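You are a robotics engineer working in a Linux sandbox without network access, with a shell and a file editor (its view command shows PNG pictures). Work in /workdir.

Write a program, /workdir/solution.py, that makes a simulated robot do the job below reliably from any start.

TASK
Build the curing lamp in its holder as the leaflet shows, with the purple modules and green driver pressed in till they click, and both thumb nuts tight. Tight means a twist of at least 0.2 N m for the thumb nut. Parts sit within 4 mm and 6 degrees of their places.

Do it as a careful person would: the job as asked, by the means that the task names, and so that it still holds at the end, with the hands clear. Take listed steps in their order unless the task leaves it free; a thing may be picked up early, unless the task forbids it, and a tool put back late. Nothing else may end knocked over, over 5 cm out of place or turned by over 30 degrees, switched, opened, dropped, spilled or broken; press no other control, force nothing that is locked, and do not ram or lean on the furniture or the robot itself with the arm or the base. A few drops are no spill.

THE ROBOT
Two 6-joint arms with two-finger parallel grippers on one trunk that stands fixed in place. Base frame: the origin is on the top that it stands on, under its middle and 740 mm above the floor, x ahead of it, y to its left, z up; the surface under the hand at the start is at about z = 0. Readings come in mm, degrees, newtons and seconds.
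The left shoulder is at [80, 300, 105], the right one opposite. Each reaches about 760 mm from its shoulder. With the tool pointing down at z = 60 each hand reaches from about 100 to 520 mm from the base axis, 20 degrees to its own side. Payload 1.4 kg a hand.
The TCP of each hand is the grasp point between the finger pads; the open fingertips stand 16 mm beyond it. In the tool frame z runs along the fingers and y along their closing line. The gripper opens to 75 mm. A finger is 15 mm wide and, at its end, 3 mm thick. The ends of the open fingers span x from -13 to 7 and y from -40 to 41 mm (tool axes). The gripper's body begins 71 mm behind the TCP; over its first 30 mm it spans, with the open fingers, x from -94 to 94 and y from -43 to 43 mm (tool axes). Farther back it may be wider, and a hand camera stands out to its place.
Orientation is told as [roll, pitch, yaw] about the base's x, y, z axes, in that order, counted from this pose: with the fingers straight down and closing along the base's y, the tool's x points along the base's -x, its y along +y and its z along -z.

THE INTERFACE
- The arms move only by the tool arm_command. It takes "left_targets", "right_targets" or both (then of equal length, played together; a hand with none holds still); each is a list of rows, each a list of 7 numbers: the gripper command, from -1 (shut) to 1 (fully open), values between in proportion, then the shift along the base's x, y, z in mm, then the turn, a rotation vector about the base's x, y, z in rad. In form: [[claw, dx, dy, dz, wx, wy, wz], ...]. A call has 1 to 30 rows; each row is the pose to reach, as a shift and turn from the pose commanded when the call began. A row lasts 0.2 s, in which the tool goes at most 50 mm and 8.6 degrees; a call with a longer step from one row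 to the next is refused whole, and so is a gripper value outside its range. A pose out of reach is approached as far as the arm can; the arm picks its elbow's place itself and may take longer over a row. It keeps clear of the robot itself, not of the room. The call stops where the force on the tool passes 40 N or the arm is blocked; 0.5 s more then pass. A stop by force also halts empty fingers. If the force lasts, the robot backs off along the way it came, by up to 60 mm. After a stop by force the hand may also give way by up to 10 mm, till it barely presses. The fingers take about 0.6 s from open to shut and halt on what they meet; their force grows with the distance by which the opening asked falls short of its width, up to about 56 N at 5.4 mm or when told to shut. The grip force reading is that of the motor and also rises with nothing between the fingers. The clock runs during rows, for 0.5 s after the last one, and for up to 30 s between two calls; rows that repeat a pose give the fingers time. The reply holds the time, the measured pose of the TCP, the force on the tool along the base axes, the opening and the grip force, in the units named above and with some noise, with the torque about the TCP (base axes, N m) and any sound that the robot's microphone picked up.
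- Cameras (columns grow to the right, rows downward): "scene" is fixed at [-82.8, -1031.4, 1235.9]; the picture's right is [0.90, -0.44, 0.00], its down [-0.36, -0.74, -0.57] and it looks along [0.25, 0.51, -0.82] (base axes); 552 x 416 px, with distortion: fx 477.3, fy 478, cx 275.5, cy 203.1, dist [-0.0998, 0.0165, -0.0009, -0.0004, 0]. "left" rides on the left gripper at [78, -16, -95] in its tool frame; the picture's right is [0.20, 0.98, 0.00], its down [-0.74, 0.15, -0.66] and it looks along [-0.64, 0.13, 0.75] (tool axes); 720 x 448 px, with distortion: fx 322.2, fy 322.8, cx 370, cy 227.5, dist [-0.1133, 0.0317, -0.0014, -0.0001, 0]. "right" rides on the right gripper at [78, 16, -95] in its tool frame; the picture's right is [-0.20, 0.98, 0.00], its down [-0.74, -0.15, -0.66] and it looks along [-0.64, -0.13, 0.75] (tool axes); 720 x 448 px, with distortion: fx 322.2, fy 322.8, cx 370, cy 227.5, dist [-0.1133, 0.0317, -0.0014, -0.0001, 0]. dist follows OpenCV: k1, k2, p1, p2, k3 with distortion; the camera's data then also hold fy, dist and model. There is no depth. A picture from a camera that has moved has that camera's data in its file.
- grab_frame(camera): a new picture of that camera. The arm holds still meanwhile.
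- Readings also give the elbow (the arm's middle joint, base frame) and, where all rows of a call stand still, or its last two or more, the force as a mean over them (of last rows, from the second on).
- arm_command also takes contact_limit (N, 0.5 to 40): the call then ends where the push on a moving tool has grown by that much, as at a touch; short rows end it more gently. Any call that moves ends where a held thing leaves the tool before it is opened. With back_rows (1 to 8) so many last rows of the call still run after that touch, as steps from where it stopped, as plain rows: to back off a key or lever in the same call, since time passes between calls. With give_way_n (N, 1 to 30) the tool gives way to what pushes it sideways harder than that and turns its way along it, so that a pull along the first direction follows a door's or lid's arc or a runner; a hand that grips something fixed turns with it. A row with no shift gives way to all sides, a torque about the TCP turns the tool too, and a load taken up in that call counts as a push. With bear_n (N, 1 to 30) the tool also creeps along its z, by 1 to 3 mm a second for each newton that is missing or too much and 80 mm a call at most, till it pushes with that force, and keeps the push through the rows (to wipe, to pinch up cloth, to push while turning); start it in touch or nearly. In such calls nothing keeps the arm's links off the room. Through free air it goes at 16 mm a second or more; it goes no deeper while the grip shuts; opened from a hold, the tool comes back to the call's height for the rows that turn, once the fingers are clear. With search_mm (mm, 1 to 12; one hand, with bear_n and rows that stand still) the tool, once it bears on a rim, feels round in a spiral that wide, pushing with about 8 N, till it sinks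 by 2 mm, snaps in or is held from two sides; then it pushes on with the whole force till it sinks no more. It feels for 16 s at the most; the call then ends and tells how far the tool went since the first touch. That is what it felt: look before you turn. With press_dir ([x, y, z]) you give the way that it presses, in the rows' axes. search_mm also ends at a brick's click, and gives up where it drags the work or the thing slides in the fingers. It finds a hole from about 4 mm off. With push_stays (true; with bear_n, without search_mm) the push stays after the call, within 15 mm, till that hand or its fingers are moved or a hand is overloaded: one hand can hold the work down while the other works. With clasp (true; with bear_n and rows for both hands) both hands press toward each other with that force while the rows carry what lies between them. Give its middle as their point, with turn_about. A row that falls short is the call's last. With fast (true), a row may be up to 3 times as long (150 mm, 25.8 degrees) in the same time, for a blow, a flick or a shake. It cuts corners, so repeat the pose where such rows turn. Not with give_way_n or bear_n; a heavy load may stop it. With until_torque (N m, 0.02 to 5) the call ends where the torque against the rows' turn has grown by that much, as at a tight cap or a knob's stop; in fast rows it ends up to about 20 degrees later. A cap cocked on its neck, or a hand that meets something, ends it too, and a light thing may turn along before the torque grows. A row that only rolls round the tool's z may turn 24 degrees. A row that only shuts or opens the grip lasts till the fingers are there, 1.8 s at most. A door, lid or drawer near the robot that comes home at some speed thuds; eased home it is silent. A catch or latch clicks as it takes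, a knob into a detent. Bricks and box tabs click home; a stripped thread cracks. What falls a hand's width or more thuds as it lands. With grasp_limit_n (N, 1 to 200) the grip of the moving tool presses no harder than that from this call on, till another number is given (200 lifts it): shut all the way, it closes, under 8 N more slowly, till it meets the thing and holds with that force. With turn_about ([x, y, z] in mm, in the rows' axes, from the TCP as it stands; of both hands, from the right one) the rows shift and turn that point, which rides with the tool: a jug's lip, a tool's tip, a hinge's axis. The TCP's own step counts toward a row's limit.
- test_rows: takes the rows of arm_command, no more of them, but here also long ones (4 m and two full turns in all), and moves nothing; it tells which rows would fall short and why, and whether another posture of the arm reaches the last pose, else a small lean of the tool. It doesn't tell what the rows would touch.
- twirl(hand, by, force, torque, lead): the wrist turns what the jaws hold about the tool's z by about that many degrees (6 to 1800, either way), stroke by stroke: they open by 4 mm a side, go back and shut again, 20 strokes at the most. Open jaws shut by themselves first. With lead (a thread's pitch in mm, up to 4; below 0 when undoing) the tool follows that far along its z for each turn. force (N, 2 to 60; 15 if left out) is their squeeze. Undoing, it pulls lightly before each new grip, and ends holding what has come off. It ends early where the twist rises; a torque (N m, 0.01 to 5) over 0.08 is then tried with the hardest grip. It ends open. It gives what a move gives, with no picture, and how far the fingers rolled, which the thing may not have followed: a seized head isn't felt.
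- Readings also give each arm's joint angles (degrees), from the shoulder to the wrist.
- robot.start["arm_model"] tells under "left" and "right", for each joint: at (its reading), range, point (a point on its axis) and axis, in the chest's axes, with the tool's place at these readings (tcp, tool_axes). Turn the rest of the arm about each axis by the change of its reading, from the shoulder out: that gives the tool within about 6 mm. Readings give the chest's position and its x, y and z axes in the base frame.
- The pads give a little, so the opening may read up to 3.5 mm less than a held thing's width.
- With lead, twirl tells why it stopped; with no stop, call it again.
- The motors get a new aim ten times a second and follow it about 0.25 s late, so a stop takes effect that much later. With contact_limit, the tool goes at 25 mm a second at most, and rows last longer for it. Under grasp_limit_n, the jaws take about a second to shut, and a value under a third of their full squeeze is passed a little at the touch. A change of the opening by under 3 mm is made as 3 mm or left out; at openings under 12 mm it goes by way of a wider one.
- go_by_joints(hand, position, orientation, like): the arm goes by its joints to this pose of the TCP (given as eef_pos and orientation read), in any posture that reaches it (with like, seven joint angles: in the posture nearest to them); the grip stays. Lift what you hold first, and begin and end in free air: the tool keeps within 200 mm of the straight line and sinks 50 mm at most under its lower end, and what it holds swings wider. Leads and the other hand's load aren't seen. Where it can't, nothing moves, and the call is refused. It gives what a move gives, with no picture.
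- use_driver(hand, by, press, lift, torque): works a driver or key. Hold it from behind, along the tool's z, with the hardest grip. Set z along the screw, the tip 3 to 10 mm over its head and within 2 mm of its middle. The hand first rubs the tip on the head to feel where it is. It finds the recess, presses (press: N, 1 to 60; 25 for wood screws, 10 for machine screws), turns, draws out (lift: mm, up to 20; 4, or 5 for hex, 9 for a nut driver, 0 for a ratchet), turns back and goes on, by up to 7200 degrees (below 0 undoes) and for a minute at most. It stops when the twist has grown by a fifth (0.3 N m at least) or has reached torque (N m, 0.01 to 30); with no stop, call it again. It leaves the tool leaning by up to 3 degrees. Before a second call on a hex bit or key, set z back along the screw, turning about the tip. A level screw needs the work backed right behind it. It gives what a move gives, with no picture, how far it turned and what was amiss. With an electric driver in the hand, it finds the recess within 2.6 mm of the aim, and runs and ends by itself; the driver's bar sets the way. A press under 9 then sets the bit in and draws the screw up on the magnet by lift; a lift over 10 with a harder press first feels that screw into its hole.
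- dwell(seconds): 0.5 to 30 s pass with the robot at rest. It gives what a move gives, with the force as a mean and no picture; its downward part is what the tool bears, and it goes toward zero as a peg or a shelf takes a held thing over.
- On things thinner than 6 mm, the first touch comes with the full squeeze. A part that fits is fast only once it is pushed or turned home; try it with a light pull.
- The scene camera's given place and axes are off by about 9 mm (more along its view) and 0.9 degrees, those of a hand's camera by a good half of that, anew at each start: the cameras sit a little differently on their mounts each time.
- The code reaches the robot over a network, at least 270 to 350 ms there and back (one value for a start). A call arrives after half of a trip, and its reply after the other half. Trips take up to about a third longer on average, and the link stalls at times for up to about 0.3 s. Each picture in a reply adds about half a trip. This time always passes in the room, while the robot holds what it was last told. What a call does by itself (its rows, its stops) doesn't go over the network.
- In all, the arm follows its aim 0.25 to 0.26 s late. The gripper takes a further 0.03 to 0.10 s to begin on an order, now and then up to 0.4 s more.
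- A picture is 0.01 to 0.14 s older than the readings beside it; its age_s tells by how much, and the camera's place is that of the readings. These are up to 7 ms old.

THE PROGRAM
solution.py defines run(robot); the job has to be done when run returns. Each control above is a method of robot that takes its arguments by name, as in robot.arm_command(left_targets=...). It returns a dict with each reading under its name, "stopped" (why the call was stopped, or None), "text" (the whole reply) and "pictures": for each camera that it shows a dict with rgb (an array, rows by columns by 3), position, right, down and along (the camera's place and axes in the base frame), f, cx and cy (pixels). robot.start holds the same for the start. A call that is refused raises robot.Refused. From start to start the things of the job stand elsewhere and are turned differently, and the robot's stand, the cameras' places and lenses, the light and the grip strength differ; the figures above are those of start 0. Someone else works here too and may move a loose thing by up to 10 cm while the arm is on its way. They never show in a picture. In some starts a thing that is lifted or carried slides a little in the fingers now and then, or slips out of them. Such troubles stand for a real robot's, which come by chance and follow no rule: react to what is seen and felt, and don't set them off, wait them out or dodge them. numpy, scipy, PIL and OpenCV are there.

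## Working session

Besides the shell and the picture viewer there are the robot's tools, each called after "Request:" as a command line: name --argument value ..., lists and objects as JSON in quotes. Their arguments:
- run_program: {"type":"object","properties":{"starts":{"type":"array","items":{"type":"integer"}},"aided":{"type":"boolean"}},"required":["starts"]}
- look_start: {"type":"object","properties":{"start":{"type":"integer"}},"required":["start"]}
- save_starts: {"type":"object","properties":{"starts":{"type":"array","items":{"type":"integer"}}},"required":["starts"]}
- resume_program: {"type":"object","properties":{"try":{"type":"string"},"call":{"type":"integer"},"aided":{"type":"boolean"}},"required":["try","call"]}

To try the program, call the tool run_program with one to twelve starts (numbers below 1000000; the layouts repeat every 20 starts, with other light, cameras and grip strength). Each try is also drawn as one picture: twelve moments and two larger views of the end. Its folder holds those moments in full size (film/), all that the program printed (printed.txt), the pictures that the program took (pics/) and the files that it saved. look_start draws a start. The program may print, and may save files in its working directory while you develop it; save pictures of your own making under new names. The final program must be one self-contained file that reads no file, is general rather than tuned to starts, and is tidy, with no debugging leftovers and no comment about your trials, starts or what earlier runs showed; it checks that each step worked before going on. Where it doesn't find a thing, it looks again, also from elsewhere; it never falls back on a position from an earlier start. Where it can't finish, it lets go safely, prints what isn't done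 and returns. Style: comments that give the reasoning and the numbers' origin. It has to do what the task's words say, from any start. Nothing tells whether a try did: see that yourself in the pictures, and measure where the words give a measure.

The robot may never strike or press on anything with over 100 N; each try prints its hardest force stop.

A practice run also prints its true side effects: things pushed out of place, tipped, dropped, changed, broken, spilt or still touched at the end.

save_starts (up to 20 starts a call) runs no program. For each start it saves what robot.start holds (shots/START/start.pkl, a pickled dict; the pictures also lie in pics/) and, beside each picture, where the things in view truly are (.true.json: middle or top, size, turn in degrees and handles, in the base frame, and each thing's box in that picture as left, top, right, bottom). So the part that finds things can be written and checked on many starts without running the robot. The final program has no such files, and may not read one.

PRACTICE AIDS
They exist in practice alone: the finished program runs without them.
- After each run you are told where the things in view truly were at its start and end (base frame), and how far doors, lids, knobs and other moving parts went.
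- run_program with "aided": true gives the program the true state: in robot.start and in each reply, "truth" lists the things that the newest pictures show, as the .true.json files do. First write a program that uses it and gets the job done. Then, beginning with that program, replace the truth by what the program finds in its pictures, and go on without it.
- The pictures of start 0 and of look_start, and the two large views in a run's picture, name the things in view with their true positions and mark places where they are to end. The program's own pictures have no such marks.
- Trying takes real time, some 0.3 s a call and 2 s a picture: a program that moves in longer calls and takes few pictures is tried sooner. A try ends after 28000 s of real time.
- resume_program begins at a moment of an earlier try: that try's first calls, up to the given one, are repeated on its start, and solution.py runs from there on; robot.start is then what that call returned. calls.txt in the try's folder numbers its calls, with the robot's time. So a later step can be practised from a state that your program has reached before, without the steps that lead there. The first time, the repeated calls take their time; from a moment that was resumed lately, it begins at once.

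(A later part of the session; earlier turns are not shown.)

```bash
cd /workdir/src && cat d_picture.py e_arm.py e_arm2.py
```

```text
# ---------------------------------------------------------------------------
# Pictures, and fitting a shape to one
# ---------------------------------------------------------------------------

def sample(image, pixels, method=cv2.INTER_LINEAR):
    return cv2.remap(image, pixels.astype(np.float32), None, method, borderMode=cv2.BORDER_REPLICATE)


def weigh(step, colour):
    return np.where(colour.any(axis=-1), dot(step, colour), np.sqrt((step ** 2).mean(axis=-1)))


def lattice(spans, pitches):
    """All points of a grid round zero."""
    lines = [pitch * np.arange(-round(span / pitch), round(span / pitch) + 1) for span, pitch in zip(spans, pitches)]
    return np.stack(np.meshgrid(*lines), axis=-1).reshape(-1, len(lines))


class Picture:
    """A picture with its lens. Points are given in the camera's own frame."""

    def __init__(self, data):
        self.rgb = data['rgb'].astype(np.float32)
        # Differences of logarithms hold in any brightness and colour cast; 10 levels calm the grain.
        self.tone = np.log(cv2.GaussianBlur(self.rgb, (0, 0), 0.8) + 10)
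        self.size = np.array(self.rgb.shape[1::-1])
        self.focal = np.array([data['f'], data.get('fy', data['f'])])
        self.centre = np.array([data['cx'], data['cy']])
        self.lens = data.get('dist', np.zeros(5))
        axes = np.array([data['right'], data['down'], data['along']]).T
        self.told = frame(data['position'], Rotation.from_matrix(axes).as_matrix())

    def bend(self, flat):
        k1, k2, p1, p2, k3 = self.lens
        x, y = flat[..., 0], flat[..., 1]
        r2 = np.minimum(x * x + y * y, 3.0)  # the polynomial only holds inside the picture
        gain = 1 + r2 * (k1 + r2 * (k2 + r2 * k3))
        return np.stack([x * gain + 2 * p1 * x * y + p2 * (r2 + 2 * x * x),
                         y * gain + 2 * p2 * x * y + p1 * (r2 + 2 * y * y)], axis=-1)

    def pixels(self, points):
        flat = np.clip(points[..., :2] / np.maximum(points[..., 2:], 1e-3), -9, 9)
        return self.bend(flat) * self.focal + self.centre

    def rays(self, pixels):
        bent = (np.asarray(pixels, float) - self.centre) / self.focal
        flat = bent.copy()
        for _ in range(10):
            flat += bent - self.bend(flat)
        return np.concatenate([flat, np.ones_like(flat[..., :1])], axis=-1)

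    def inside(self, pixels, border=4):
        return np.all((pixels > border) & (pixels < self.size - 1 - border), axis=-1)

    def outline(self, shape, pose, covers):
        """The shape's samples that this picture should show, with pixels and normals.

        covers lists (shape, pose) of what may stand in the way, in the camera's frame too.
        """
        place, tangent, out, colour = shape.seen_from(inverse(pose)[:3, 3])
        points = apply(pose, place)
        pixels = self.pixels(points)
        keep = self.inside(pixels) & (points[:, 2] > 15)
        for cover, where in covers:
            back = inverse(where)
            keep[keep] = ~cover.blocks(back[:3, 3], apply(back, points[keep]), margin=1.0)
        place, tangent, out, colour, pixels = (a[keep] for a in (place, tangent, out, colour, pixels))
        along = unit(self.pixels(apply(pose, place + 0.1 * tangent)) - pixels)
        normal = along[:, ::-1] * [-1, 1]
        normal *= np.sign(dot(normal, self.pixels(apply(pose, place + 0.1 * out)) - pixels))[:, None]
        return place, pixels, normal, colour

    def find_edges(self, pixels, normal, colour, reach):
        """Offset along each normal of the best step of the right colour, and its height."""
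        pitch = 0.5
        offsets = np.arange(-reach - 1.5, reach + 1.6, pitch)
        spots = (pixels[:, None, None] + offsets[:, None, None] * normal[:, None, None]
                 + np.array([-1.5, 0, 1.5])[:, None] * (normal[:, ::-1] * [-1, 1])[:, None, None])
        profile = sample(self.rgb, spots.reshape(len(pixels), -1, 2), cv2.INTER_CUBIC)
        profile = profile.reshape(len(pixels), -1, 3, 3).mean(axis=2)
        rise, offsets = weigh(profile[:, 4:] - profile[:, :-4], colour[:, None]), offsets[2:-2]
        peak = (rise[:, 1:-1] >= rise[:, :-2]) & (rise[:, 1:-1] > rise[:, 2:]) & (rise[:, 1:-1] > 0)
        # The root keeps a strong edge far off from outbidding a fair one close by.
        merit = peak * np.sqrt(np.abs(rise[:, 1:-1])) * np.exp(-0.5 * (offsets[1:-1] / reach) ** 2)
        row, best = np.arange(len(pixels)), merit.argmax(axis=1) + 1
        before, height, after = rise[row, best - 1], rise[row, best], rise[row, best + 1]
        fine = np.clip(0.5 * (before - after) / (before - 2 * height + after - 1e-9), -0.5, 0.5)
        return offsets[best] + pitch * fine, np.where(peak.any(axis=1), height, 0)

    def slide(self, shape, pose, covers, shifts, gap):
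        """Tries the shape at each shift; returns the best contrast across its edges and that pose."""
        place, pixels, normal, colour = self.outline(shape, pose, covers)
        some = np.arange(len(place))
        if np.linalg.matrix_rank(shifts) == 1:  # edges that run along the shifts tell nothing
            some = some[np.abs(dot(normal, unit(self.pixels(apply(pose, place) + unit(shifts[0])) - pixels))) > 0.6]
        if len(some) < 6:
            return -1.0, pose
        some = some[np.linspace(0, len(some) - 1, min(len(some), 90)).astype(int)]
        pixels = self.pixels(apply(pose, place[some]) + shifts[:, None])
        step = sample(self.tone, pixels + gap * normal[some]) - sample(self.tone, pixels - gap * normal[some])
        contrast = np.tanh(weigh(step, colour[some]) / 0.3).mean(axis=1)  # no single edge may outbid the rest
        return contrast.max(), shifted(pose, shifts[contrast.argmax()])


class Fit:
    """A shape's pose in a picture's camera frame, from its edges and what was expected.

    spread gives the standard deviations of the expectation (mm and degrees, in
    the shape's axes). The result holds the pose, the information that the
    edges alone gave (with the step to their own optimum weighted by it), and
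    the share of the expected edges that were there.
    """

    MIN_STEP = 4.0  # grey levels; the grain of the cameras stays below this
    NOISE = 1.5     # px a sample; far above its scatter, as neighbours err alike

    def __init__(self, picture, shape, expected, spread, covers=(), reach=6, start=None):
        self.pose = expected if start is None else start
        self.information, self.pull = np.zeros((6, 6)), np.zeros(6)
        self.share, self.count = 0.0, 0
        prior = np.diag(1 / np.asarray(spread, float) ** 2)
        for span in [r for r in (20, 14, 9, 6, 4, 3) if r <= reach] + [2, 2]:
            place, pixels, normal, colour = picture.outline(shape, self.pose, covers)
            if len(place) < 8:
                self.share, self.count = 0.0, 0
                return
            offset, height = picture.find_edges(pixels, normal, colour, span)
            trust = np.clip(height / self.MIN_STEP - 1, 0, 2) / 2
            goal = pixels + offset[:, None] * normal
            slope = np.stack([dot(picture.pixels(apply(self.pose @ nudge(step), place)) - pixels, normal) / 0.01
                              for step in 0.01 * np.eye(6)], axis=1)
            for scale in (span, span / 2, span / 4, span / 4):
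                miss = dot(goal - picture.pixels(apply(self.pose, place)), normal)
                weight = trust / (1 + (miss / scale) ** 2) ** 2 / self.NOISE ** 2
                self.information = slope.T @ (slope * weight[:, None])
                self.pull = slope.T @ (weight * miss)
                step = np.linalg.solve(self.information + prior,
                                       self.pull - prior @ step_of(inverse(expected) @ self.pose))
                self.pose = self.pose @ nudge(step)
                self.pull -= self.information @ step
        self.found = (trust > 0) & (np.abs(miss) < 1.0)
        self.place, self.goal, self.normal, self.miss, self.trust = place, goal, normal, miss, trust
        self.count = int(self.found.sum())
        self.share = self.count / len(place)


# ---------------------------------------------------------------------------
# The arms
# ---------------------------------------------------------------------------

DOWN = np.diag([-1.0, 1.0, -1.0])  # tool axes with the fingers straight down


class Relief:
    """The height at which a hand may pass each place: over a level, and over the points of taller things."""

    CELL, MARGIN = 5.0, 16.0  # mm; the arm sags and trails by up to 10

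    def __init__(self, level, points=np.zeros((0, 3))):
        heights = np.full((400, 400), float(level))
        np.maximum.at(heights, self.cells(points), points[:, 2])
        self.heights = cv2.dilate(heights, np.ones((11, 11))) + self.MARGIN

    def cells(self, points):
        return tuple(np.clip(points[:, :2] / self.CELL + 200, 0, 399).astype(int).T)

    def lack(self, points):
        """How far the points have to rise."""
        return (self.heights[self.cells(points)] - points[:, 2]).max()


HIGH = Relief(STUD_TOP + 12)  # clears the whole lamp, wherever it stands


class Linkage:
    """An arm's kinematics in closed form: a swivel, three parallel joints and two that cross."""

    STRAIGHT = np.array([0, 0, 90, 90, 90, 0.0])  # upper arm upright, forearm level, tool down
    AXES = (Z, Y, Y, Y, -X, -Z)

    def __init__(self, model, chest):
        real = [i for i, axis in enumerate(model['axis']) if np.any(axis)]
        now, self.limits, points, axes = (np.array(model[key], float)[real] for key in ('at', 'range', 'point', 'axis'))
        pose, places = frame(chest), []
        for angle, point, axis in zip(self.STRAIGHT - now, points, axes):
            places.append(apply(pose, point))
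            pose = pose @ frame(point, turn(unit(axis) * angle * DEG)) @ frame(-point)
        self.foot = places[0]
        wrist = at(places[5][0], self.foot[1], places[4][2])
        self.links = np.diff([0 * Z] + places[:4] + [wrist, wrist], axis=0)
        self.links[1:, 1] = 0
        self.tool = frame(apply(pose, model['tcp']) - wrist, DOWN)

    def frames(self, joints, base=np.eye(4)):
        """The frames of the six joints and, last, of the tool."""
        chain = [base]
        for link, axis, angle in zip(self.links, self.AXES, joints - self.STRAIGHT):
            chain.append(chain[-1] @ frame(link, turn(axis * angle * DEG)))
        return chain[1:] + [chain[-1] @ self.tool]

    def pose(self, joints):
        return self.frames(joints)[-1]

    def torques(self, joints, force):
        """What each joint must give, in N m, for the tool to push with a force."""
        *links, tool = self.frames(joints)
        return np.array([np.cross(link[:3, :3] @ axis, tool[:3, 3] - link[:3, 3]) @ force
                         for link, axis in zip(links, self.AXES)]) / 1000

    def solve(self, pose):
        """Joint angles for a tool pose; NaN where the arm is too short."""
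        wrist = pose @ inverse(self.tool)
        x, y, z = wrist[:3, 3] - self.foot
        swivel = np.arctan2(y, x)
        rest = turn(-swivel * Z) @ wrist[:3, :3]
        pitch = np.arctan2(rest[0, 2], rest[2, 2])
        # In the arm's plane a point is x - iz, so that a joint multiplies by exp(i angle).
        shoulder, upper, fore, last = self.links[1:5, 0] - 1j * self.links[1:5, 2]
        span = np.hypot(x, y) - 1j * z - shoulder - last * np.exp(1j * pitch)
        cosine = (abs(span) ** 2 - abs(upper) ** 2 - abs(fore) ** 2) / (2 * abs(upper * fore))
        if abs(cosine) > 1:
            return np.full(6, np.nan)
        elbow = np.arccos(cosine) - np.angle(fore / upper)
        lift = np.angle(span / (upper + fore * np.exp(1j * elbow)))
        return self.STRAIGHT + np.array([swivel, lift, elbow, pitch - lift - elbow, np.arcsin(np.clip(rest[1, 2], -1, 1)),
                                         -np.arctan2(rest[1, 0], rest[1, 1])]) / DEG

    def room(self, joints):
        """Degrees to the nearest joint limit."""
        return np.nan_to_num(np.minimum(joints - self.limits[:, 0], self.limits[:, 1] - joints), nan=-99).min()


class Arm:
    """An arm's readings and its moves. Poses are true ones, as far as it is calibrated."""

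    # Play between motor and link in degrees, each way. Gravity takes it up in the level joints.
    PLAY = np.array([0.13, 0, 0, 0, 0.07, 0.04])
    # Degrees by which friction makes each joint trail its command, and their change with each metre of reach.
    LAG, LAG_BY_REACH = np.array([0.24, 0.14, 0.5, 0.22, 0.4, 0.3]), np.array([0, 0.88, -0.7, 0, 0, 0])
    # Turns of the joints that add up to a descent of some 10 mm, and in which none stands still.
    APPROACH = np.array([0.7, 0.7, 1, -1.5, 0.9, 0.9])
    # The joints are springs; N m a degree, from how far they stay behind in a push.
    STIFFNESS = np.array([1.4, 1.4, 1.4, 0.17, 0.17, 0.17])
    ROW_MM, ROW_DEG = 40, 7  # inside the limits of a row, 50 mm and 8.6 degrees

    def __init__(self, link, side):
        self.link, self.side = link, side
        start = link.reply
        self.linkage = Linkage(start['arm_model'][side], np.array(start['chest position']))
        # Where the joints are, where they are wanted, and what the motors were told to that end.
        self.joints = self.aim = self.command = self.linkage.solve(self.told())
        self.errors = np.zeros(18)  # of the arm's foot (6), the joints (6) and the camera's mount (6)
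        self.seat = inverse(self.told()) @ Picture(start['pictures'][side]).told
        self.opening = self['grip_width']
        self.load, self.width = None, 0.0  # the part in the hand, and the opening at which it was taken
        self.heading = np.zeros(6)         # the way each joint last turned, from -1 to 1; 0 if not known
        self.trim = np.zeros(6)            # what this arm's lag differs by from the usual
        self.astray = self.parked = False

    def __getitem__(self, reading):
        return self.link.reply[f'{self.side}_{reading}']

    def told(self):
        return frame(self['eef_pos'], Rotation.from_euler('xyz', self['orientation'], degrees=True).as_matrix() @ DOWN)

    def read(self):
        motors = self.linkage.solve(self.told())
        if not np.isnan(motors).any():
            self.joints = np.clip(self.joints, motors - self.PLAY, motors + self.PLAY)

    def base(self):
        return frame(self.linkage.foot) @ nudge(self.errors[:6]) @ frame(-self.linkage.foot)

    def mount(self):
        """The camera in the tool's frame."""
        return self.seat @ nudge(self.errors[12:])

    def frames(self, joints):
        return self.linkage.frames(joints + self.errors[6:12], self.base())

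    def pose(self, joints=None):
        return self.frames(self.joints if joints is None else joints)[-1]

    def solve(self, pose):
        return self.linkage.solve(inverse(self.base()) @ pose) - self.errors[6:12]

    def radius(self, pose):
        return np.linalg.norm((pose[:3, 3] - self.linkage.foot)[:2])

    def give(self, joints, force=0 * Z):
        """Degrees by which the joints yield when the tool pushes with a force and bears its load."""
        return self.linkage.torques(joints, force + Z * (self.load.kind.weight if self.load else 0)) / self.STIFFNESS

    def send(self, postures, forces=0 * Z, **options):
        """Plays one row for each posture. Returns whether all of them were played out."""
        forces = np.broadcast_to(forces, (len(postures), 3))
        commands = [joints + self.give(joints, force) for joints, force in zip(postures, forces)]
        claw = min(self.opening / 37.5 - 1, 1)
        for first in range(0, len(commands), 30):
            begin, batch = self.linkage.pose(self.command), commands[first:first + 30]
            rows = [[claw, *(pose[:3, 3] - begin[:3, 3]), *turn_vector(pose[:3, :3] @ begin[:3, :3].T)]
                    for pose in map(self.linkage.pose, batch)]
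            reply = self.link.call('arm_command', **{f'{self.side}_targets': np.round(rows, 5).tolist()}, **options)
            if reply['stopped'] or 'out of reach' in reply['text']:
                self.regain()
                return False
            self.command = batch[-1]
        self.aim = postures[-1]
        return True

    def regain(self):
        """A stop leaves the command at an unknown place. A move by the joints, to where they are, sets it anew."""
        self.aim, self.command, self.astray = self.joints, self.joints, True
        pose = self.linkage.pose(self.joints)
        angles = Rotation.from_matrix(pose[:3, :3] @ DOWN).as_euler('xyz', degrees=True)
        self.link.call('go_by_joints', hand=self.side, position=pose[:3, 3].tolist(), orientation=angles.tolist(),
                       like=[float(angle) for angle in self['joint angles']])

    def follow(self, *legs, pace=1.0, **options):
        """Goes along legs of closely spaced postures, easing into and out of each."""
        postures, self.heading = [self.aim], np.zeros(6)
        for leg in legs:
            path = np.vstack([postures[-1], leg])
            poses = [self.linkage.pose(joints) for joints in path]
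            steps = np.array([step_of(inverse(a) @ b) for a, b in zip(poses, poses[1:])])
            rows = np.maximum(np.linalg.norm(steps[:, :3], axis=1) / self.ROW_MM,
                              np.linalg.norm(steps[:, 3:], axis=1) / self.ROW_DEG) / pace
            marks = np.r_[0, np.cumsum(rows + 1e-9)]
            speed = np.r_[0.5, np.ones(int(marks[-1])), 0.5]
            spots = np.cumsum(speed) / speed.sum() * marks[-1]
            postures += list(np.array([np.interp(spots, marks, column) for column in path.T]).T)
        return self.send(np.array(postures[1:]), **options)

    def line(self, pose):
        """Postures along the straight way from the command to a pose."""
        begin = self.pose(self.aim)
        step = step_of(inverse(begin) @ pose)
        count = 2 + int(max(np.linalg.norm(step[:3]) / 10, np.linalg.norm(step[3:]) / 2))
        return np.array([self.nearest(begin @ nudge(step * share)) for share in np.linspace(0, 1, count)[1:]])

    def nearest(self, pose):
        """The posture for a pose. Where the wrist can't keep its attitude so far out, the tool leans outward."""
        outward = unit((pose[:3, 3] - self.linkage.foot) * [1, 1, 0])
        low, high = self.linkage.limits.T
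        for lean in np.arange(0, 60, 0.5):
            joints = self.solve(frame(pose[:3, 3], turn(np.cross(outward, Z) * lean * DEG) @ pose[:3, :3]))
            if joints[3] < high[3] - 2 and joints[2] > low[2] + 10:
                return np.clip(joints, low + 1.5, high - 1.5)
        return self.aim

    def go(self, pose, pace=1.0, **options):
        return self.follow(self.line(pose), pace=pace, **options)

    def crossing(self, begin, end):
        """Tool poses from one posture to another: on the straight line, but round the arm's own foot."""
        foot = self.linkage.foot
        first, last = (self.pose(joints)[:3, 3] - foot for joints in (begin, end))
        least = min(200, np.linalg.norm(first[:2]), np.linalg.norm(last[:2]))
        for share in np.linspace(0, 1, 40):
            place, pose = first + share * (last - first), self.pose(begin + share * (end - begin))
            place[:2] *= max(1, least / np.linalg.norm(place[:2]))
            yield frame(foot + place, turn(Z * (bearing(place) - bearing(pose[:3, 3] - foot)) * DEG) @ pose[:3, :3])

    def travel(self, pose, relief):
        """Goes up, over and down to a pose, no higher than the relief asks: what slips out won't fall far."""
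        self.astray = self.parked = False
        poses = list(self.crossing(self.aim, self.nearest(pose)))
        points = np.r_[hand_shape(round(self['grip_width'])).points[::4],
                       apply(self.load.grip, self.load.shape.points) if self.load else [16 * Z]]
        places = np.array([pose[:3, 3] for pose in poses])
        heights = places[:, 2] + [max(0, relief.lack(apply(pose, points))) for pose in poses]
        heights = (heights - np.linalg.norm(places[:, None, :2] - places[:, :2], axis=-1)).max(axis=1)  # slopes of 45 degrees
        up, down = ([shifted(poses[i], rise * Z) for rise in np.arange(0, heights[i] - places[i, 2], 10)] for i in (0, -1))
        over = [shifted(pose, rise * Z) for pose, rise in zip(poses, heights - places[:, 2])]
        legs = (up + over[:1], over, over[-1:] + down[::-1])
        return self.follow(*[np.array([self.nearest(pose) for pose in leg]) for leg in legs if len(leg) > 1],
                           pace=0.7 if self.load else 1.0)

    def lag(self):
        return self.LAG + self.LAG_BY_REACH * self.radius(self.pose()) / 1000 + self.trim

    def settle(self, pose, tolerance):
        """Brings the tool onto a pose close by, in free air.

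        Each joint comes from one side, so its lag is known but for chance; a few tries take care of that.
        """
        want = self.nearest(pose)
        for count in range(5):
            miss = (self.pose() - self.pose(want))[:3, 3]
            note('settle', count, tolerance, miss, self.trim)  #DBG
            near = np.linalg.norm(miss[:2]) < tolerance * (1 + count / 8) and abs(miss[2]) < max(1.5, tolerance)
            if near and self.heading.any():
                return
            self.heading = np.sign(self.APPROACH)
            lead = self.lag() * self.heading
            start = want - self.APPROACH - lead
            there = np.linspace(self.aim, start, 2 + int(np.abs(start - self.aim).max() / 2))[1:]
            down = want + lead - np.outer(np.r_[np.linspace(1, 0, 7), 0], self.APPROACH)
            if not self.send(np.vstack([there, start, down])):
                return
            self.aim, short = want, (want - self.joints) * self.heading
            if np.abs(short).max() < 1:  # more than that isn't the usual friction
                self.trim = np.clip(self.trim + 0.3 * short, -0.3, 0.3)
        say('UNSETTLED', (self.pose() - self.pose(want))[:3, 3], tolerance)  #DBG

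    def creep(self, poses, forces=0 * Z):
        """Plays small steps on from a settled pose, each joint led by its lag."""
        want, led = np.array([self.nearest(pose) for pose in poses]), []
        for joints, step in zip(want, np.diff(np.r_[[self.aim], want], axis=0)):
            self.heading = np.clip(self.heading + step / 0.15, -1, 1)
            led.append(joints + self.lag() * self.heading)
        if self.send(led, forces):
            self.aim = want[-1]

    def descend(self, pose):
        """Eases the tool down 8 mm at a time, so that a finger that lands on something presses only some newtons."""
        top = self.pose(self.aim)[2, 3] - pose[2, 3]
        heights = np.linspace(top, 0, 2 + max(0, int(top / 8)))
        for upper, lower in zip(heights, heights[1:]):
            self.creep([shifted(pose, height * Z) for height in np.r_[np.linspace(upper, lower, 4)[1:], lower]])
            note('descend', (self.pose() - pose)[:3, 3] - lower * Z)  #DBG
            if self.astray or self.pose()[2, 3] > pose[2, 3] + lower + 4.5:
                return False
        return True

    def overlook(self, place, aside=0):
        """The vantage from which a place and some 15 cm round it are in view."""
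        way = (place - self.linkage.foot)[:2]
        radius = np.clip(np.linalg.norm(way) - 150, 180, 380)
        return bearing(way) + aside, radius, 190, 10 + (radius - 180) / 15

    def vantage(self, azimuth, radius, height, lean, toward=None):
        """A tool pose in polar terms round the swivel. The camera looks outward, or toward a place."""
        place = self.linkage.foot * [1, 1, 0] + turn(Z * azimuth * DEG) @ at(radius, 0, height)
        aside = 0 if toward is None else np.clip(wrap(bearing(toward - place) - azimuth), -105, 105)
        return hand_at(place, azimuth + aside, lean)

    def park(self):
        if not self.parked:
            self.parked = self.travel(self.vantage(55 * np.sign(self.linkage.foot[1]), 235, 215, 15), HIGH)

    def holds(self):
        return self.load is not None and self['grip_width'] > self.width - 4

    def grip(self, opening, **options):
        self.opening = opening
        return self.send(np.array([self.aim] * 2), **options)


class Link:
    """The robot, with its latest reply."""

    def __init__(self, robot):
        self.robot, self.reply, self.snaps = robot, robot.start, 0
        self.arms = [Arm(self, side) for side in ('right', 'left')]

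    def call(self, control, **arguments):
        try:
            self.reply = getattr(self.robot, control)(**arguments)
        except self.robot.Refused as refusal:  # nothing has moved, so the readings hold
            say('REFUSED', control, refusal)  #DBG
            self.reply = {**self.reply, 'stopped': str(refusal), 'text': ''}
        self.snaps += 'snap' in self.reply['text']
        for arm in self.arms:
            arm.read()
        return self.reply


def hand_at(place, yaw=0.0, lean=0.0):
    """Tool pose: the camera's side faces away from the yaw, and the fingertips lean toward it."""
    return frame(place, turn(Z * yaw * DEG) @ turn(-Y * lean * DEG) @ DOWN)
```

```bash
cd /workdir/src && cat f_view.py g_plan.py h_find.py xlib.py
```

```text
# ---------------------------------------------------------------------------
# Views from the hand cameras, and the calibration that they give
# ---------------------------------------------------------------------------

LAMP, BASE, HOLDER = lamp_shape(holder=True), lamp_shape(holder=False), holder_shape()
CAMERA, SNAG = camera_shape(), snag_shape()
SIGHT = 480  # mm; farther off, the small parts are under 20 pixels wide


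class View:
    """A picture and the arm's state when it was taken."""

    PITCH = 1.5                               # mm a cell in maps of the table
    BENCH = ((20, 560), (-900, 800))          # x and y of all that the hands can reach

    def __init__(self, arm, data):
        self.arm, self.picture = arm, Picture(data)
        self.joints, self.opening = arm.joints, round(arm['grip_width'], 1)
        self.held = [(arm.load.shape, arm.load.grip)] if arm.load else []

    def camera(self):
        return self.arm.pose(self.joints) @ self.arm.mount()

    def hand_covers(self):
        tool = inverse(self.arm.mount())
        return [(hand_shape(self.opening), tool)] + [(shape, tool @ grip) for shape, grip in self.held]

    def covers(self, things):
        back = inverse(self.camera())
        return self.hand_covers() + [(thing.shape, back @ thing.pose) for thing in things]

    @cached_property
    def clear(self):
        """Pixels that the hand and its load leave free."""
        columns, rows = self.picture.size
        rays = self.picture.rays(np.stack(np.meshgrid(np.arange(2, columns, 4), np.arange(2, rows, 4)), axis=-1))
        hidden = np.zeros(rays.shape[:2], bool)
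        for shape, pose in self.hand_covers():
            back = inverse(pose)
            hidden |= shape.blocks(back[:3, 3], apply(back, 300 * rays.reshape(-1, 3)), margin=1.5).reshape(hidden.shape)
        return cv2.resize((~hidden).astype(np.float32), (columns, rows), interpolation=cv2.INTER_NEAREST)

    def shows(self, thing):
        points = apply(inverse(self.camera()) @ thing.pose, thing.shape.points)
        pixels = self.picture.pixels(points)
        return np.mean(self.picture.inside(pixels) & (points[:, 2] > 15) & (np.linalg.norm(points, axis=1) < SIGHT)
                       & (sample(self.clear, pixels[None])[0] > 0.5)) > 0.9

    def from_above(self, image, height):
        """The image laid onto a level plane: the map, which of its cells were seen, and their places."""
        x, y = np.meshgrid(*(np.arange(*ends, self.PITCH) for ends in self.BENCH))
        places = np.stack([x, y, np.full(x.shape, height)], axis=-1)
        points = apply(inverse(self.camera()), places)
        pixels = self.picture.pixels(points)
        seen = self.picture.inside(pixels) & (points[..., 2] > 15) & (sample(self.clear, pixels) > 0.5)
        left, top, width, depth = cv2.boundingRect(seen.astype(np.uint8))
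        window = np.s_[top:top + depth + 1, left:left + width + 1]
        return sample(image, pixels[window]), seen[window], places[window]


def mean_over(values, seen, region):
    """Mean of the seen cells in a region round each cell, and the share of it that was seen."""
    region = region.astype(np.float32) / region.sum()
    share = cv2.filter2D(seen.astype(np.float32), -1, region, borderType=cv2.BORDER_CONSTANT)
    return cv2.filter2D(values * seen, -1, region, borderType=cv2.BORDER_CONSTANT) / (share + 1e-4), share


def ring(inner, outer):
    offsets = View.PITCH * np.arange(-int(outer / View.PITCH), int(outer / View.PITCH) + 1)
    radius = np.hypot(*np.meshgrid(offsets, offsets))
    return (radius >= inner) & (radius <= outer)


def peaks(score, least, apart, most):
    """Indices of the highest cells, at least so many mm apart."""
    size = 2 * int(apart / View.PITCH) + 1
    cells = np.argwhere((score > least) & (score == cv2.dilate(score, np.ones((size, size)))))
    return [tuple(cell) for cell in cells[np.argsort(-score[tuple(cells.T)])][:most]]


def find_fingers(view):
    """The tool's frame as the camera sees it, which tells how the camera sits on the hand."""
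    shape, pose = finger_shape(view.opening), inverse(view.arm.seat)
    for spans, pitches, gap in (((16, 16, 24), (1.5, 1.5, 4), 5), ((2, 2, 5), (0.5, 0.5, 1), 2.5)):
        pose = view.picture.slide(shape, pose, [], lattice(spans, pitches), gap)[1]
    return Fit(view.picture, shape, inverse(view.arm.seat), Calibration.MOUNT, start=pose)


def find_lamp(view):
    """The empty base, by the row of three black rings on its bright top. Needs no calibration."""
    tone, seen, places = view.from_above(view.picture.tone.mean(axis=2), DECK + 2)
    (inside, _), (band, share), (outside, _) = (mean_over(tone, seen, ring(*radii))
                                                for radii in ((0, 10), (12.5, 16), (19, 23)))
    score = (np.minimum(inside, outside) - band) * (share > 0.8)
    rings = [places[cell] for cell in peaks(score, 0.3, 15, 12)]
    camera, fits = view.camera(), []
    for first, middle, last in permutations(rings, 3):
        scale = 80 / np.linalg.norm(last - first)
        if 0.8 < scale < 1.25 and np.linalg.norm((first + last) / 2 - middle) < 4:
            # A row that looks too short is farther away than was thought.
            place = camera[:3, 3] + scale * (middle - camera[:3, 3])
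            yaw = bearing(last - first) - 90
            pose = start = inverse(camera) @ upright(place, yaw) @ frame(-at(0, MIDDLE, DECK + 2))
            for reach in (4, 9):
                fit = Fit(view.picture, LAMP, pose, (15, 15, 15, 4, 4, 4), view.hand_covers(), reach, start)
                start = fit.pose
            fits.append(fit)
    return max(fits, key=lambda fit: fit.share, default=None)


class Calibration:
    """Both arms' errors and the lamp's pose, by least squares over all views of the lamp.

    The readings are some degrees off, mostly through constant errors of the
    joints. The lamp is fixed and its shape is known, so it serves as the gauge.
    """

    # Standard deviations, mm and degrees.
    FOOT = (4, 4, 3, 0.8, 0.8, 0.8)
    JOINTS = (2,) * 6
    MOUNT = (6, 6, 6, 0.4, 0.4, 0.4)
    SLACK = np.array([0.15, 0.08, 0.08, 0.1, 0.12, 0.1])  # what differs from one view to the next
    ON_TABLE = (500, 500, 0.1, 0.02, 0.02, 90)

    def __init__(self, arms):
        self.arms, self.lamp = arms, None
        self.fingers, self.sightings = [], []

    def add_lamp(self, view, fit):
        if self.lamp is None:
            pose = view.camera() @ fit.pose
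            self.lamp = upright(pose[:3, 3] * [1, 1, 0], yaw_of(pose))
        self.sightings.append((view.arm, view.joints, fit))
        for _ in range(5):
            if self.adjust() < 0.3:
                break

    def add_fingers(self, view, fit):
        self.fingers.append((view.arm, fit))
        for _ in range(3):
            self.adjust()

    def columns(self, arm):
        return 6 + 18 * self.arms.index(arm) + np.arange(18)

    def weigh(self, arm, joints, fit):
        """A sighting's slopes by the unknowns, its information and its pull."""
        *links, tool = arm.frames(joints)
        camera, back = tool @ arm.mount(), inverse(self.lamp)
        hinges = np.stack([carry(back @ link)[:, 3:] @ axis for link, axis in zip(links, Linkage.AXES)], axis=1)
        slope = np.c_[np.eye(6), -carry(back @ arm.base() @ frame(arm.linkage.foot)), -hinges, -carry(back @ camera)]
        blur = np.linalg.inv(np.eye(6) + fit.information @ (hinges * self.SLACK ** 2) @ hinges.T)
        pull = blur @ (fit.pull - fit.information @ step_of(inverse(camera @ fit.pose) @ self.lamp))
        return slope, blur @ fit.information, pull

    def adjust(self):
        """One Gauss-Newton step; returns its size."""
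        lamp = np.eye(4) if self.lamp is None else self.lamp
        level = step_of(inverse(upright(lamp[:3, 3] * [1, 1, 0], yaw_of(lamp))) @ lamp)
        weights = 1 / np.array(self.ON_TABLE + (self.FOOT + self.JOINTS + self.MOUNT) * 2) ** 2
        normal, total = np.diag(weights), -weights * np.concatenate([level] + [arm.errors for arm in self.arms])
        terms = []
        for arm, fit in self.fingers:
            pull = fit.pull - fit.information @ step_of(inverse(arm.mount() @ fit.pose))
            terms.append((self.columns(arm)[12:], -carry(arm.mount()), fit.information, pull))
        for arm, joints, fit in self.sightings:
            terms.append((np.r_[:6, self.columns(arm)], *self.weigh(arm, joints, fit)))
        for columns, slope, information, pull in terms:
            normal[np.ix_(columns, columns)] += slope.T @ information @ slope
            total[columns] += slope.T @ pull
        step = np.linalg.solve(normal, total)
        for arm in self.arms:
            arm.errors = arm.errors + step[self.columns(arm)]
        if self.lamp is not None:
            self.lamp = self.lamp @ nudge(step[:6])
        return np.abs(step).max()


# ---------------------------------------------------------------------------
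# Kinds of part, and the choice of arm and grasp
# ---------------------------------------------------------------------------


class Kind:
    """What the job needs to know of a kind of part.

    size: along x, y and z. colour: weights whose sum is lower on its top than round it.
    tip: height of the fingertips over the foot in a grasp, so that they clear what the
    part goes into. guide: height over its seat at which that begins to guide it.
    weight: in N, from how far it makes the arm sag. grasps: yaws of the hand to the
    part, none if it is round. squeeze: in N; thin walls get less than the full grip.
    """

    def __init__(self, name, shape, size, colour, tip, guide, weight, grasps=(), squeeze=200):
        self.name, self.shape, self.size, self.colour = name, shape, np.array(size, float), colour
        self.tip, self.guide, self.weight, self.squeeze = tip, guide, weight, squeeze
        self.round, self.long, self.grasps = not grasps, size[1] > 100, grasps or (0,)
        self.turns = range(0, 360, 15 if self.round else 180)  # all look alike


MODULE = Kind('light module', module_shape(), (24, 24, 14), PURPLE, 8, 3.5, 0.1)
DRIVER = Kind('driver', driver_shape(), (44, 26, 36), GREEN, 16, 4.6, 0.6, (0, 90))
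REFLECTOR = Kind('reflector', reflector_shape(), (33, 33, 28), BRIGHT, 14, 9.5, 0.2, squeeze=30)
HOUSING = Kind('housing', housing_shape(), (50, 184, 56), DARK, 15, STUD_TOP - DECK, 2.6, (90,))
LENS = Kind('rod lens', lens_shape(), (20, 135, 20), PALE, 4.5, 18.75, 1.0, (90,))
HOOD = Kind('hood', hood_shape(), (50, 184, 24), ORANGE, 7, 19, 0.6, (90,))
NUT = Kind('thumb nut', nut_shape(), (26, 26, 16), GOLD, 7, 2, 0.3)


# The leaflet's steps: the kind of part and its seat, along the base and up.
STEPS = ([(MODULE, y, DECK) for y in SOCKETS] + [(DRIVER, DRIVER_SOCKET, DECK)]
         + [(REFLECTOR, y, 50.5) for y in SOCKETS]
         + [(HOUSING, MIDDLE, DECK), (LENS, MIDDLE, 82), (HOOD, MIDDLE, 83)]
         + [(NUT, y, STUD_TOP - 0.5) for y in STUDS])


class Thing:
    def __init__(self, shape, pose):
        self.shape, self.pose = shape, pose


class Part(Thing):
    """A part, and how well it was seen. In the tool's frame: how it was taken, and how it is held by now."""

    def __init__(self, kind, pose, merit=0.0):
        super().__init__(kind.shape, pose)
        self.kind, self.merit, self.taken, self.grip = kind, merit, None, None

    def overlaps(self, other):
        """Whether the two would fill the same place, so that one sighting is old or false."""
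        spines, room = [], -6  # mm that sightings may err by
        for part in (self, other):
            half = part.kind.size[:2] / 2
            spines.append(apply(part.pose, np.outer(np.linspace(-1, 1, 15), [*(half - half.min()), 0]))[:, :2])
            room += half.min()
        return np.linalg.norm(spines[0][:, None] - spines[1], axis=-1).min() < room


class Grasp:
    """The tool's pose in a part's frame. The hand may lean about the closing line, which adds reach.

    Where others stand close by, it may open with less to spare, or take a long part off its middle.
    """

    def __init__(self, kind, yaw, lean, spare=18, aside=0):
        self.kind, self.lean = kind, lean
        self.width = kind.size[0 if yaw else 1]
        self.opening = self.width + spare
        self.cost = (lean / 8) ** 2 + (18 - spare) / 2 + abs(aside) / 2
        # The part's axis passes the middle of the pads' share of it, 10 mm from the tips at most.
        pose = hand_at(0 * Z, yaw, lean)
        pads = apply(pose, (0, 0, 16 - min(kind.size[2] - kind.tip, 20) / 2))
        self.pose = shifted(pose, at(-pads[0], aside - pads[1], kind.tip - apply(pose, (6.2, 0, 16))[2]))


def clearance(tool, opening, things):
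    """Least distance of the hand and its camera from the things, and from the table."""
    hand, back = hand_shape(opening), inverse(tool)
    least = min(20, apply(tool, CAMERA.points)[:, 2].min() - 20)
    tips = apply(tool, hand.points[hand.points[:, 2] > 0])
    for thing in things:
        points = apply(back @ thing.pose, thing.shape.points)
        points = points[(np.abs(points[:, 0]) < 130) & (np.abs(points[:, 1]) < 90)]
        if len(points):
            least = min(least, hand.distance(points).min(), CAMERA.distance(points).min(),
                        thing.shape.distance(apply(inverse(thing.pose), tips)).min())
    return least


def effort(arm, tool, opening, lift, things):
    """A cost for holding a part in this pose: infinite where the hand can't be, high where it is tight."""
    postures = [arm.solve(shifted(tool, height * Z)) for height in (0, lift)]
    room = min(arm.linkage.room(joints) for joints in postures)
    # Nearer than this to the swivel, the hand or its camera would meet the arm's own foot.
    inner = np.linalg.norm((apply(tool, [(0, 0, 0), (100, 0, -90), (-90, 0, -90)]) - arm.linkage.foot)[:, :2], axis=1)
    if room < 2 or inner.min() < 90:
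        return np.inf
    gap = clearance(tool, opening, things)
    if gap < 1.5:
        return np.inf
    return 30 / gap + 10 / room + 200 / (inner.min() - 80) + abs(postures[0][5]) / 100


def easiest(arm, pose, grasp, opening, lift, things):
    """The best of a part's equivalent poses for this grasp, with its cost."""
    poses = [pose @ upright(0 * Z, yaw) for yaw in grasp.kind.turns]
    costs = [effort(arm, turned @ grasp.pose, opening, lift, things) for turned in poses]
    return min(costs), poses[np.argmin(costs)]


class Transfer:
    """One way to take a part from where it stands to a goal."""

    def __init__(self, arm, grasp, part, goal, things):
        self.arm, self.grasp, self.part, self.goal = arm, grasp, part, None
        self.cost, self.origin = easiest(arm, part.pose, grasp, grasp.opening, 15, things)
        if self.cost < np.inf:
            cost, self.goal = easiest(arm, goal, grasp, grasp.width + 10, part.kind.guide + 6, things)
            self.cost += cost + grasp.cost


def best_transfer(arms, part, goal, things):
    kind, ways = part.kind, []
    for spare, aside in [(18, 0), (10, 0)] + [(spare, aside) for spare in (18, 10) for aside in (-25, 25) if kind.long]:
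        ways += [Transfer(arm, Grasp(kind, yaw, lean, spare, aside), part, goal, things)
                 for arm in arms for yaw in kind.grasps for lean in range(0, 31, 6)]
        if min(way.cost for way in ways) < 30:  # roomy enough
            break
    return min(ways, key=lambda way: way.cost)
# ---------------------------------------------------------------------------
# Finding the parts
# ---------------------------------------------------------------------------


def patch(kind, yaw):
    """For the map cells round a part: how far each is outside its outline, and on which side of its length."""
    cells = int((np.linalg.norm(kind.size[:2]) / 2 + 8) / View.PITCH)
    offsets = np.stack(np.meshgrid(*[View.PITCH * np.arange(-cells, cells + 1)] * 2), axis=-1) @ turn(Z * yaw * DEG)[:2, :2]
    if kind.round:
        return np.linalg.norm(offsets, axis=-1) - kind.size[0] / 2, offsets[..., 0] > 0
    return (np.abs(offsets) - kind.size[:2] / 2).max(axis=-1), offsets[..., 0] > 0


def unlikeness(view, kind):
    """A picture that is low where the colour is the part's."""
    tone = view.picture.tone
    if kind is not LENS:
        return tone @ kind.colour.astype(np.float32)
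    # The lens is light and faintly blue. Dark things beside a strip mustn't make it count as light.
    light = tone.mean(axis=2)
    return np.minimum(2 * np.abs(tone[..., 2] - tone[..., 0] - 0.15), 0.25) - np.maximum(light, np.median(light[view.clear > 0.5]) - 0.1)


def suggest(view, kind, lamp):
    """Poses at which the picture has a patch of the part's colour and outline."""
    foot = TRAY_FLOOR + (8 if kind is LENS else 0)  # the lens lies in its cradle
    top = foot + kind.size[2] * (1 if kind.round else 0.6)
    tone, seen, places = view.from_above(unlikeness(view, kind), top)
    eye, back = view.camera()[:3, 3], inverse(lamp.pose)
    wanted = seen & (np.linalg.norm(places - eye, axis=-1) < SIGHT)
    wanted[wanted] = ~HOLDER.blocks(apply(back, eye), apply(back, places[wanted]))
    yaws, scores = range(0, 1 if kind.round else 180, 15), []
    for yaw in yaws:
        outside, side = patch(kind, yaw)
        depth = 2.5 if kind is REFLECTOR else 10  # only a reflector's rim is sure to be bright
        core, share = mean_over(tone, seen, (outside <= 0) & (outside > -depth))
        bands = [mean_over(tone, seen, (outside > 2) & (outside < 8) & half)[0] for half in (side, ~side)]
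        scores.append(((np.minimum(*bands) if kind is LENS else np.mean(bands, axis=0)) - core) * (share > 0.7) * wanted)
    best = np.argmax(scores, axis=0)
    return [upright(places[cell] * [1, 1, 0] + foot * Z, yaws[best[cell]])
            for cell in peaks(np.max(scores, axis=0), 0.1, max(15, kind.size[1] / 4), 12 if kind.round else 4)]


def refine(picture, kind, start, spread, covers, slack):
    """Fits a part's edges from a close start. slack: how far a long one may be off lengthwise."""
    fit = Fit(picture, kind.shape, start, spread, covers, 6)
    if kind.long:  # the long edges have outvoted the ends so far
        along = lattice((0, slack, 0), (1, 0.4, 1)) @ fit.pose[:3, :3].T
        fit = Fit(picture, kind.shape, picture.slide(kind.shape, fit.pose, covers, along, 1.5)[1], spread, covers, 3)
    return fit


def fit_standing(view, kind, pose, things, span, twist=0):
    """Fits a part that stands upright within span mm and twist degrees of a pose."""
    camera, covers = view.camera(), view.covers(things)
    given = pose = inverse(camera) @ pose
    pitch = 0 if kind.round else 500 / kind.size[1]  # degrees for 4 mm at its ends
    for span, fineness, twist in ((span, 2, twist), (2, 0.7, pitch / 2)):
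        shifts = lattice((span, span, 0), (fineness,) * 3) @ camera[:3, :3]
        yaws = lattice([twist], [pitch * fineness / 2])[:, 0] if pitch else [0]
        pose = max((view.picture.slide(kind.shape, pose @ upright(0 * Z, yaw), covers, shifts, 1 + fineness) for yaw in yaws),
                   key=lambda tried: tried[0])[1]
    spread = (6, 6, 5, 1, 1, 0.01 if kind.round else 5)
    best = refine(view.picture, kind, pose, spread, covers, 14)
    if kind in (REFLECTOR, NUT):  # a highlight may have passed for the outline, so they get other starts too
        for start, scale in ((given, 1), (pose, 0.975), (given, 0.975)):
            if best.share < 0.8 and (scale == 1 or best.share > 0.4):
                fit = refine(view.picture, kind, frame(scale * start[:3, 3], start[:3, :3]), spread, covers, 14)
                best = fit if fit.share > best.share else best
    return best


def evidence(fit, picture, credit=0):
    """The share of edges found, on that one of the part's four sides on which it is least.

    credit: so many samples count as found on each side, for a part that needn't be wholly in view.
    """
    if not fit.count:
        return 0.0
    along = unit(picture.pixels(apply(fit.pose, fit.place + Y)) - picture.pixels(apply(fit.pose, fit.place)))
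    sides = np.round(np.arctan2(dot(fit.normal, along[:, ::-1] * [-1, 1]), dot(fit.normal, along)) / DEG / 90) % 4
    return min((fit.found[sides == side].sum() + credit) / ((sides == side).sum() + max(credit, 1)) for side in range(4))


def fit_held(view, part):
    """Fits the part in the hand. Between flat pads it can slide along them and swing about their closing line."""
    tool, covers = inverse(view.arm.mount()), view.hand_covers()[:1]
    shifts, tries = lattice((9, 0, 9), (1, 1, 1)) @ tool[:3, :3].T, []
    for swing in range(-12, 13, 4):
        swung = tool @ frame(8 * Z, turn(Y * swing * DEG)) @ frame(-8 * Z) @ part.taken
        contrast, pose = view.picture.slide(part.shape, swung, covers, shifts, 2)
        moved = np.linalg.norm(pose[:3, 3] - swung[:3, 3])
        tries.append((contrast - 0.01 * moved - 0.01 * abs(swing), pose))
    across = np.abs(part.taken[1, :3])
    spread = np.r_[2.5 - 2 * across, 0.7 + 2 * across] * [1, 1, 1, 1, 1, 0.01 if part.kind.round else 1]
    kept = Fit(view.picture, part.shape, tool @ part.taken, spread / 2.5, covers, 4)
    slid = refine(view.picture, part.kind, max(tries, key=lambda tried: tried[0])[1], spread, covers, 8)
    # The sides of a long part fit anywhere along it, so its ends get more say.
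    merits = [(fit.share + evidence(fit, view.picture, 2)) / 2 if part.kind.long else fit.share for fit in (kept, slid)]
    return slid if merits[1] > merits[0] + 0.06 else kept


def fit_lamp(view, lamp, things, span):
    """Fits the lamp within span mm of where it is thought to be."""
    camera, covers = view.camera(), view.covers(things)
    expected = inverse(camera) @ lamp.pose
    shifts = lattice((span, span, span / 2), (1, 1, 1.5)) @ camera[:3, :3]
    start = view.picture.slide(lamp.shape, expected, covers, shifts, 1.5)[1]
    return Fit(view.picture, lamp.shape, expected, span * np.array([0.35, 0.35, 0.3, 0.04, 0.04, 0.09]), covers, 4, start)


def level(pose):
    return upright(pose[:3, 3], yaw_of(pose))


def find_parts(view, kind, lamp):
    """The parts of a kind that stand on the trays or the table."""
    camera, parts = view.camera(), []
    span, twist = (6, 0) if kind.round else (10, 90) if kind is DRIVER else (24, 15)  # how far a patch may be off
    for pose in suggest(view, kind, lamp):
        fit = fit_standing(view, kind, pose, [lamp], span, twist)
        found, sure = camera @ fit.pose, evidence(fit, view.picture)
        note('find', kind.name, fit.share, sure, fit.count, found, np.linalg.norm(fit.pose[:3, 3]))  #DBG
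        # Far out stands the leaflet, whose drawings look like the parts.
        least = 0.35 if found[0, 3] < 445 else 0.55
        stands = abs(found[2, 3] - pose[2, 3]) < 12 and HOLDER.distance(apply(inverse(lamp.pose) @ found, 0 * Z)) > 14
        if fit.share > (0.75 if kind is LENS else 0.6) and sure > least and fit.count > 30 and stands:
            parts.append(Part(kind, level(found), sure - np.linalg.norm(fit.pose[:3, 3]) / 400))
    return parts
import pickle,io,os,time
np.set_printoptions(precision=1,suppress=True,linewidth=200)
LOG=[];CALLS=[0];SPY=[None];OUT=[]
KIND={'light module':MODULE,'reflector':REFLECTOR,'thumb nut':NUT,'driver block':DRIVER,'lamp housing':HOUSING,'glare hood':HOOD,'rod lens':LENS}
class Spy:
    def __init__(s,robot): s.r=robot;s.start=robot.start;s.Refused=robot.Refused;s.truth=robot.start.get('truth');SPY[0]=s;s.clock=0;s.job=None;LOG.append(('start',robot.start))
    def __getattr__(s,n):
        def f(**k):
            t=time.time();r=getattr(s.r,n)(**k);CALLS[0]+=1;s.clock=r.get('clock',s.clock)
            if r.get('truth'): s.truth=r['truth']
            LOG.append(('call',CALLS[0],n,k,{a:b for a,b in r.items() if a!='pictures'},time.time()-t))
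            extra=[l for l in r['text'].split('\n') if not l.startswith(('left','right','clock','chest'))]
            if extra and n!='grab_frame' and extra!=['heard: snap']: say('!!',CALLS[0],'|'.join(extra)[:200])
            if n=='grab_frame':
                j=s.job;a=j.link.arms[k['camera']=='left']
                LOG.append(['pic',a.side,'',dict(call=CALLS[0],reply={q:b for q,b in j.link.reply.items() if q!='pictures'},joints=a.joints.copy(),errors=a.errors.copy(),lamp=None if j.lamp is None else j.lamp.pose,done=len(STEPS)-len(j.steps),load=None if a.load is None else (a.load.kind.name,a.load.grip,a.load.taken),loose=[(p.kind.name,p.pose) for p in j.loose]),r['pictures'][a.side],r.get('truth')])
            return r
        return f
def say(*a):
    with open('say.txt','a') as f: print(*[np.round(x,2) if isinstance(x,float) else np.array(x) if isinstance(x,list) and x and isinstance(x[0],float) else x for x in a],file=f)
def note(*a): LOG.append(('note',CALLS[0])+a)
def mark(tag): [l for l in LOG if l[0]=='pic'][-1][2]=tag
INJECT=[]
def inject(job):
    if INJECT: e=INJECT.pop(0);say('INJECT',e);job.lamp.pose=job.lamp.pose@frame((0,MIDDLE,0))@upright((*e[:2],0),e[2])@frame((0,-MIDDLE,0))
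def stamp(): return f'call {CALLS[0]} t {SPY[0].clock} cpu {time.process_time():.0f}'
def true_near(pose,kind,job=None,arm=None):
    if SPY[0].truth is None: return ''
    if job: job.look(arm)
    c=[k for k in SPY[0].truth if KIND.get(k['name']) is kind]
    if not c: return 'unseen'
    k=min(c,key=lambda k:np.linalg.norm(np.array(k['centre'][:2])-pose[:2,3]));return 'TRUE',k['centre'],k['yaw'],k['tilt'],k['foot_top_z'][0]
SHARED={n:globals()[n] for n in 'MODULE DRIVER REFLECTOR HOUSING LENS HOOD NUT BASE LAMP CAMERA'.split()}
SHARED.update({n+'.shape':k.shape for n,k in list(SHARED.items())[:7]})
def save(job):
    class P(pickle.Pickler):
        def persistent_id(s,o):
            if isinstance(o,Spy): return 'robot'
            if isinstance(o,type) and globals().get(o.__name__) is o and o.__module__==Spy.__module__: return o.__name__
            for n,v in SHARED.items():
                if v is o: return n
    with open(f's{CALLS[0]}.pkl','wb') as f: P(f).dump((CALLS[0],job))
def restore(job,robot):
    if RESUME:
        class U(pickle.Unpickler):
            def persistent_load(s,p): return robot if p=='robot' else SHARED.get(p) or globals()[p]
        CALLS[0],job=U(open(RESUME,'rb')).load()
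        job.snags=getattr(job,'snags',[]);job.loose.sort(key=lambda p:-p.merit)
        job.lamp.shape.members=[(s.blank() if s is REFLECTOR.shape else s,p) for s,p in job.lamp.shape.members]
        for a in job.link.arms: a.trim=getattr(a,'trim',np.zeros(6))
    robot.job=job;return job
def finish(job):
    LOG.append(('end',[a.errors for a in job.link.arms],job.calibration.lamp))
    pickle.dump(LOG,open('log.pkl','wb'));print('left',len(job.steps),stamp())
```

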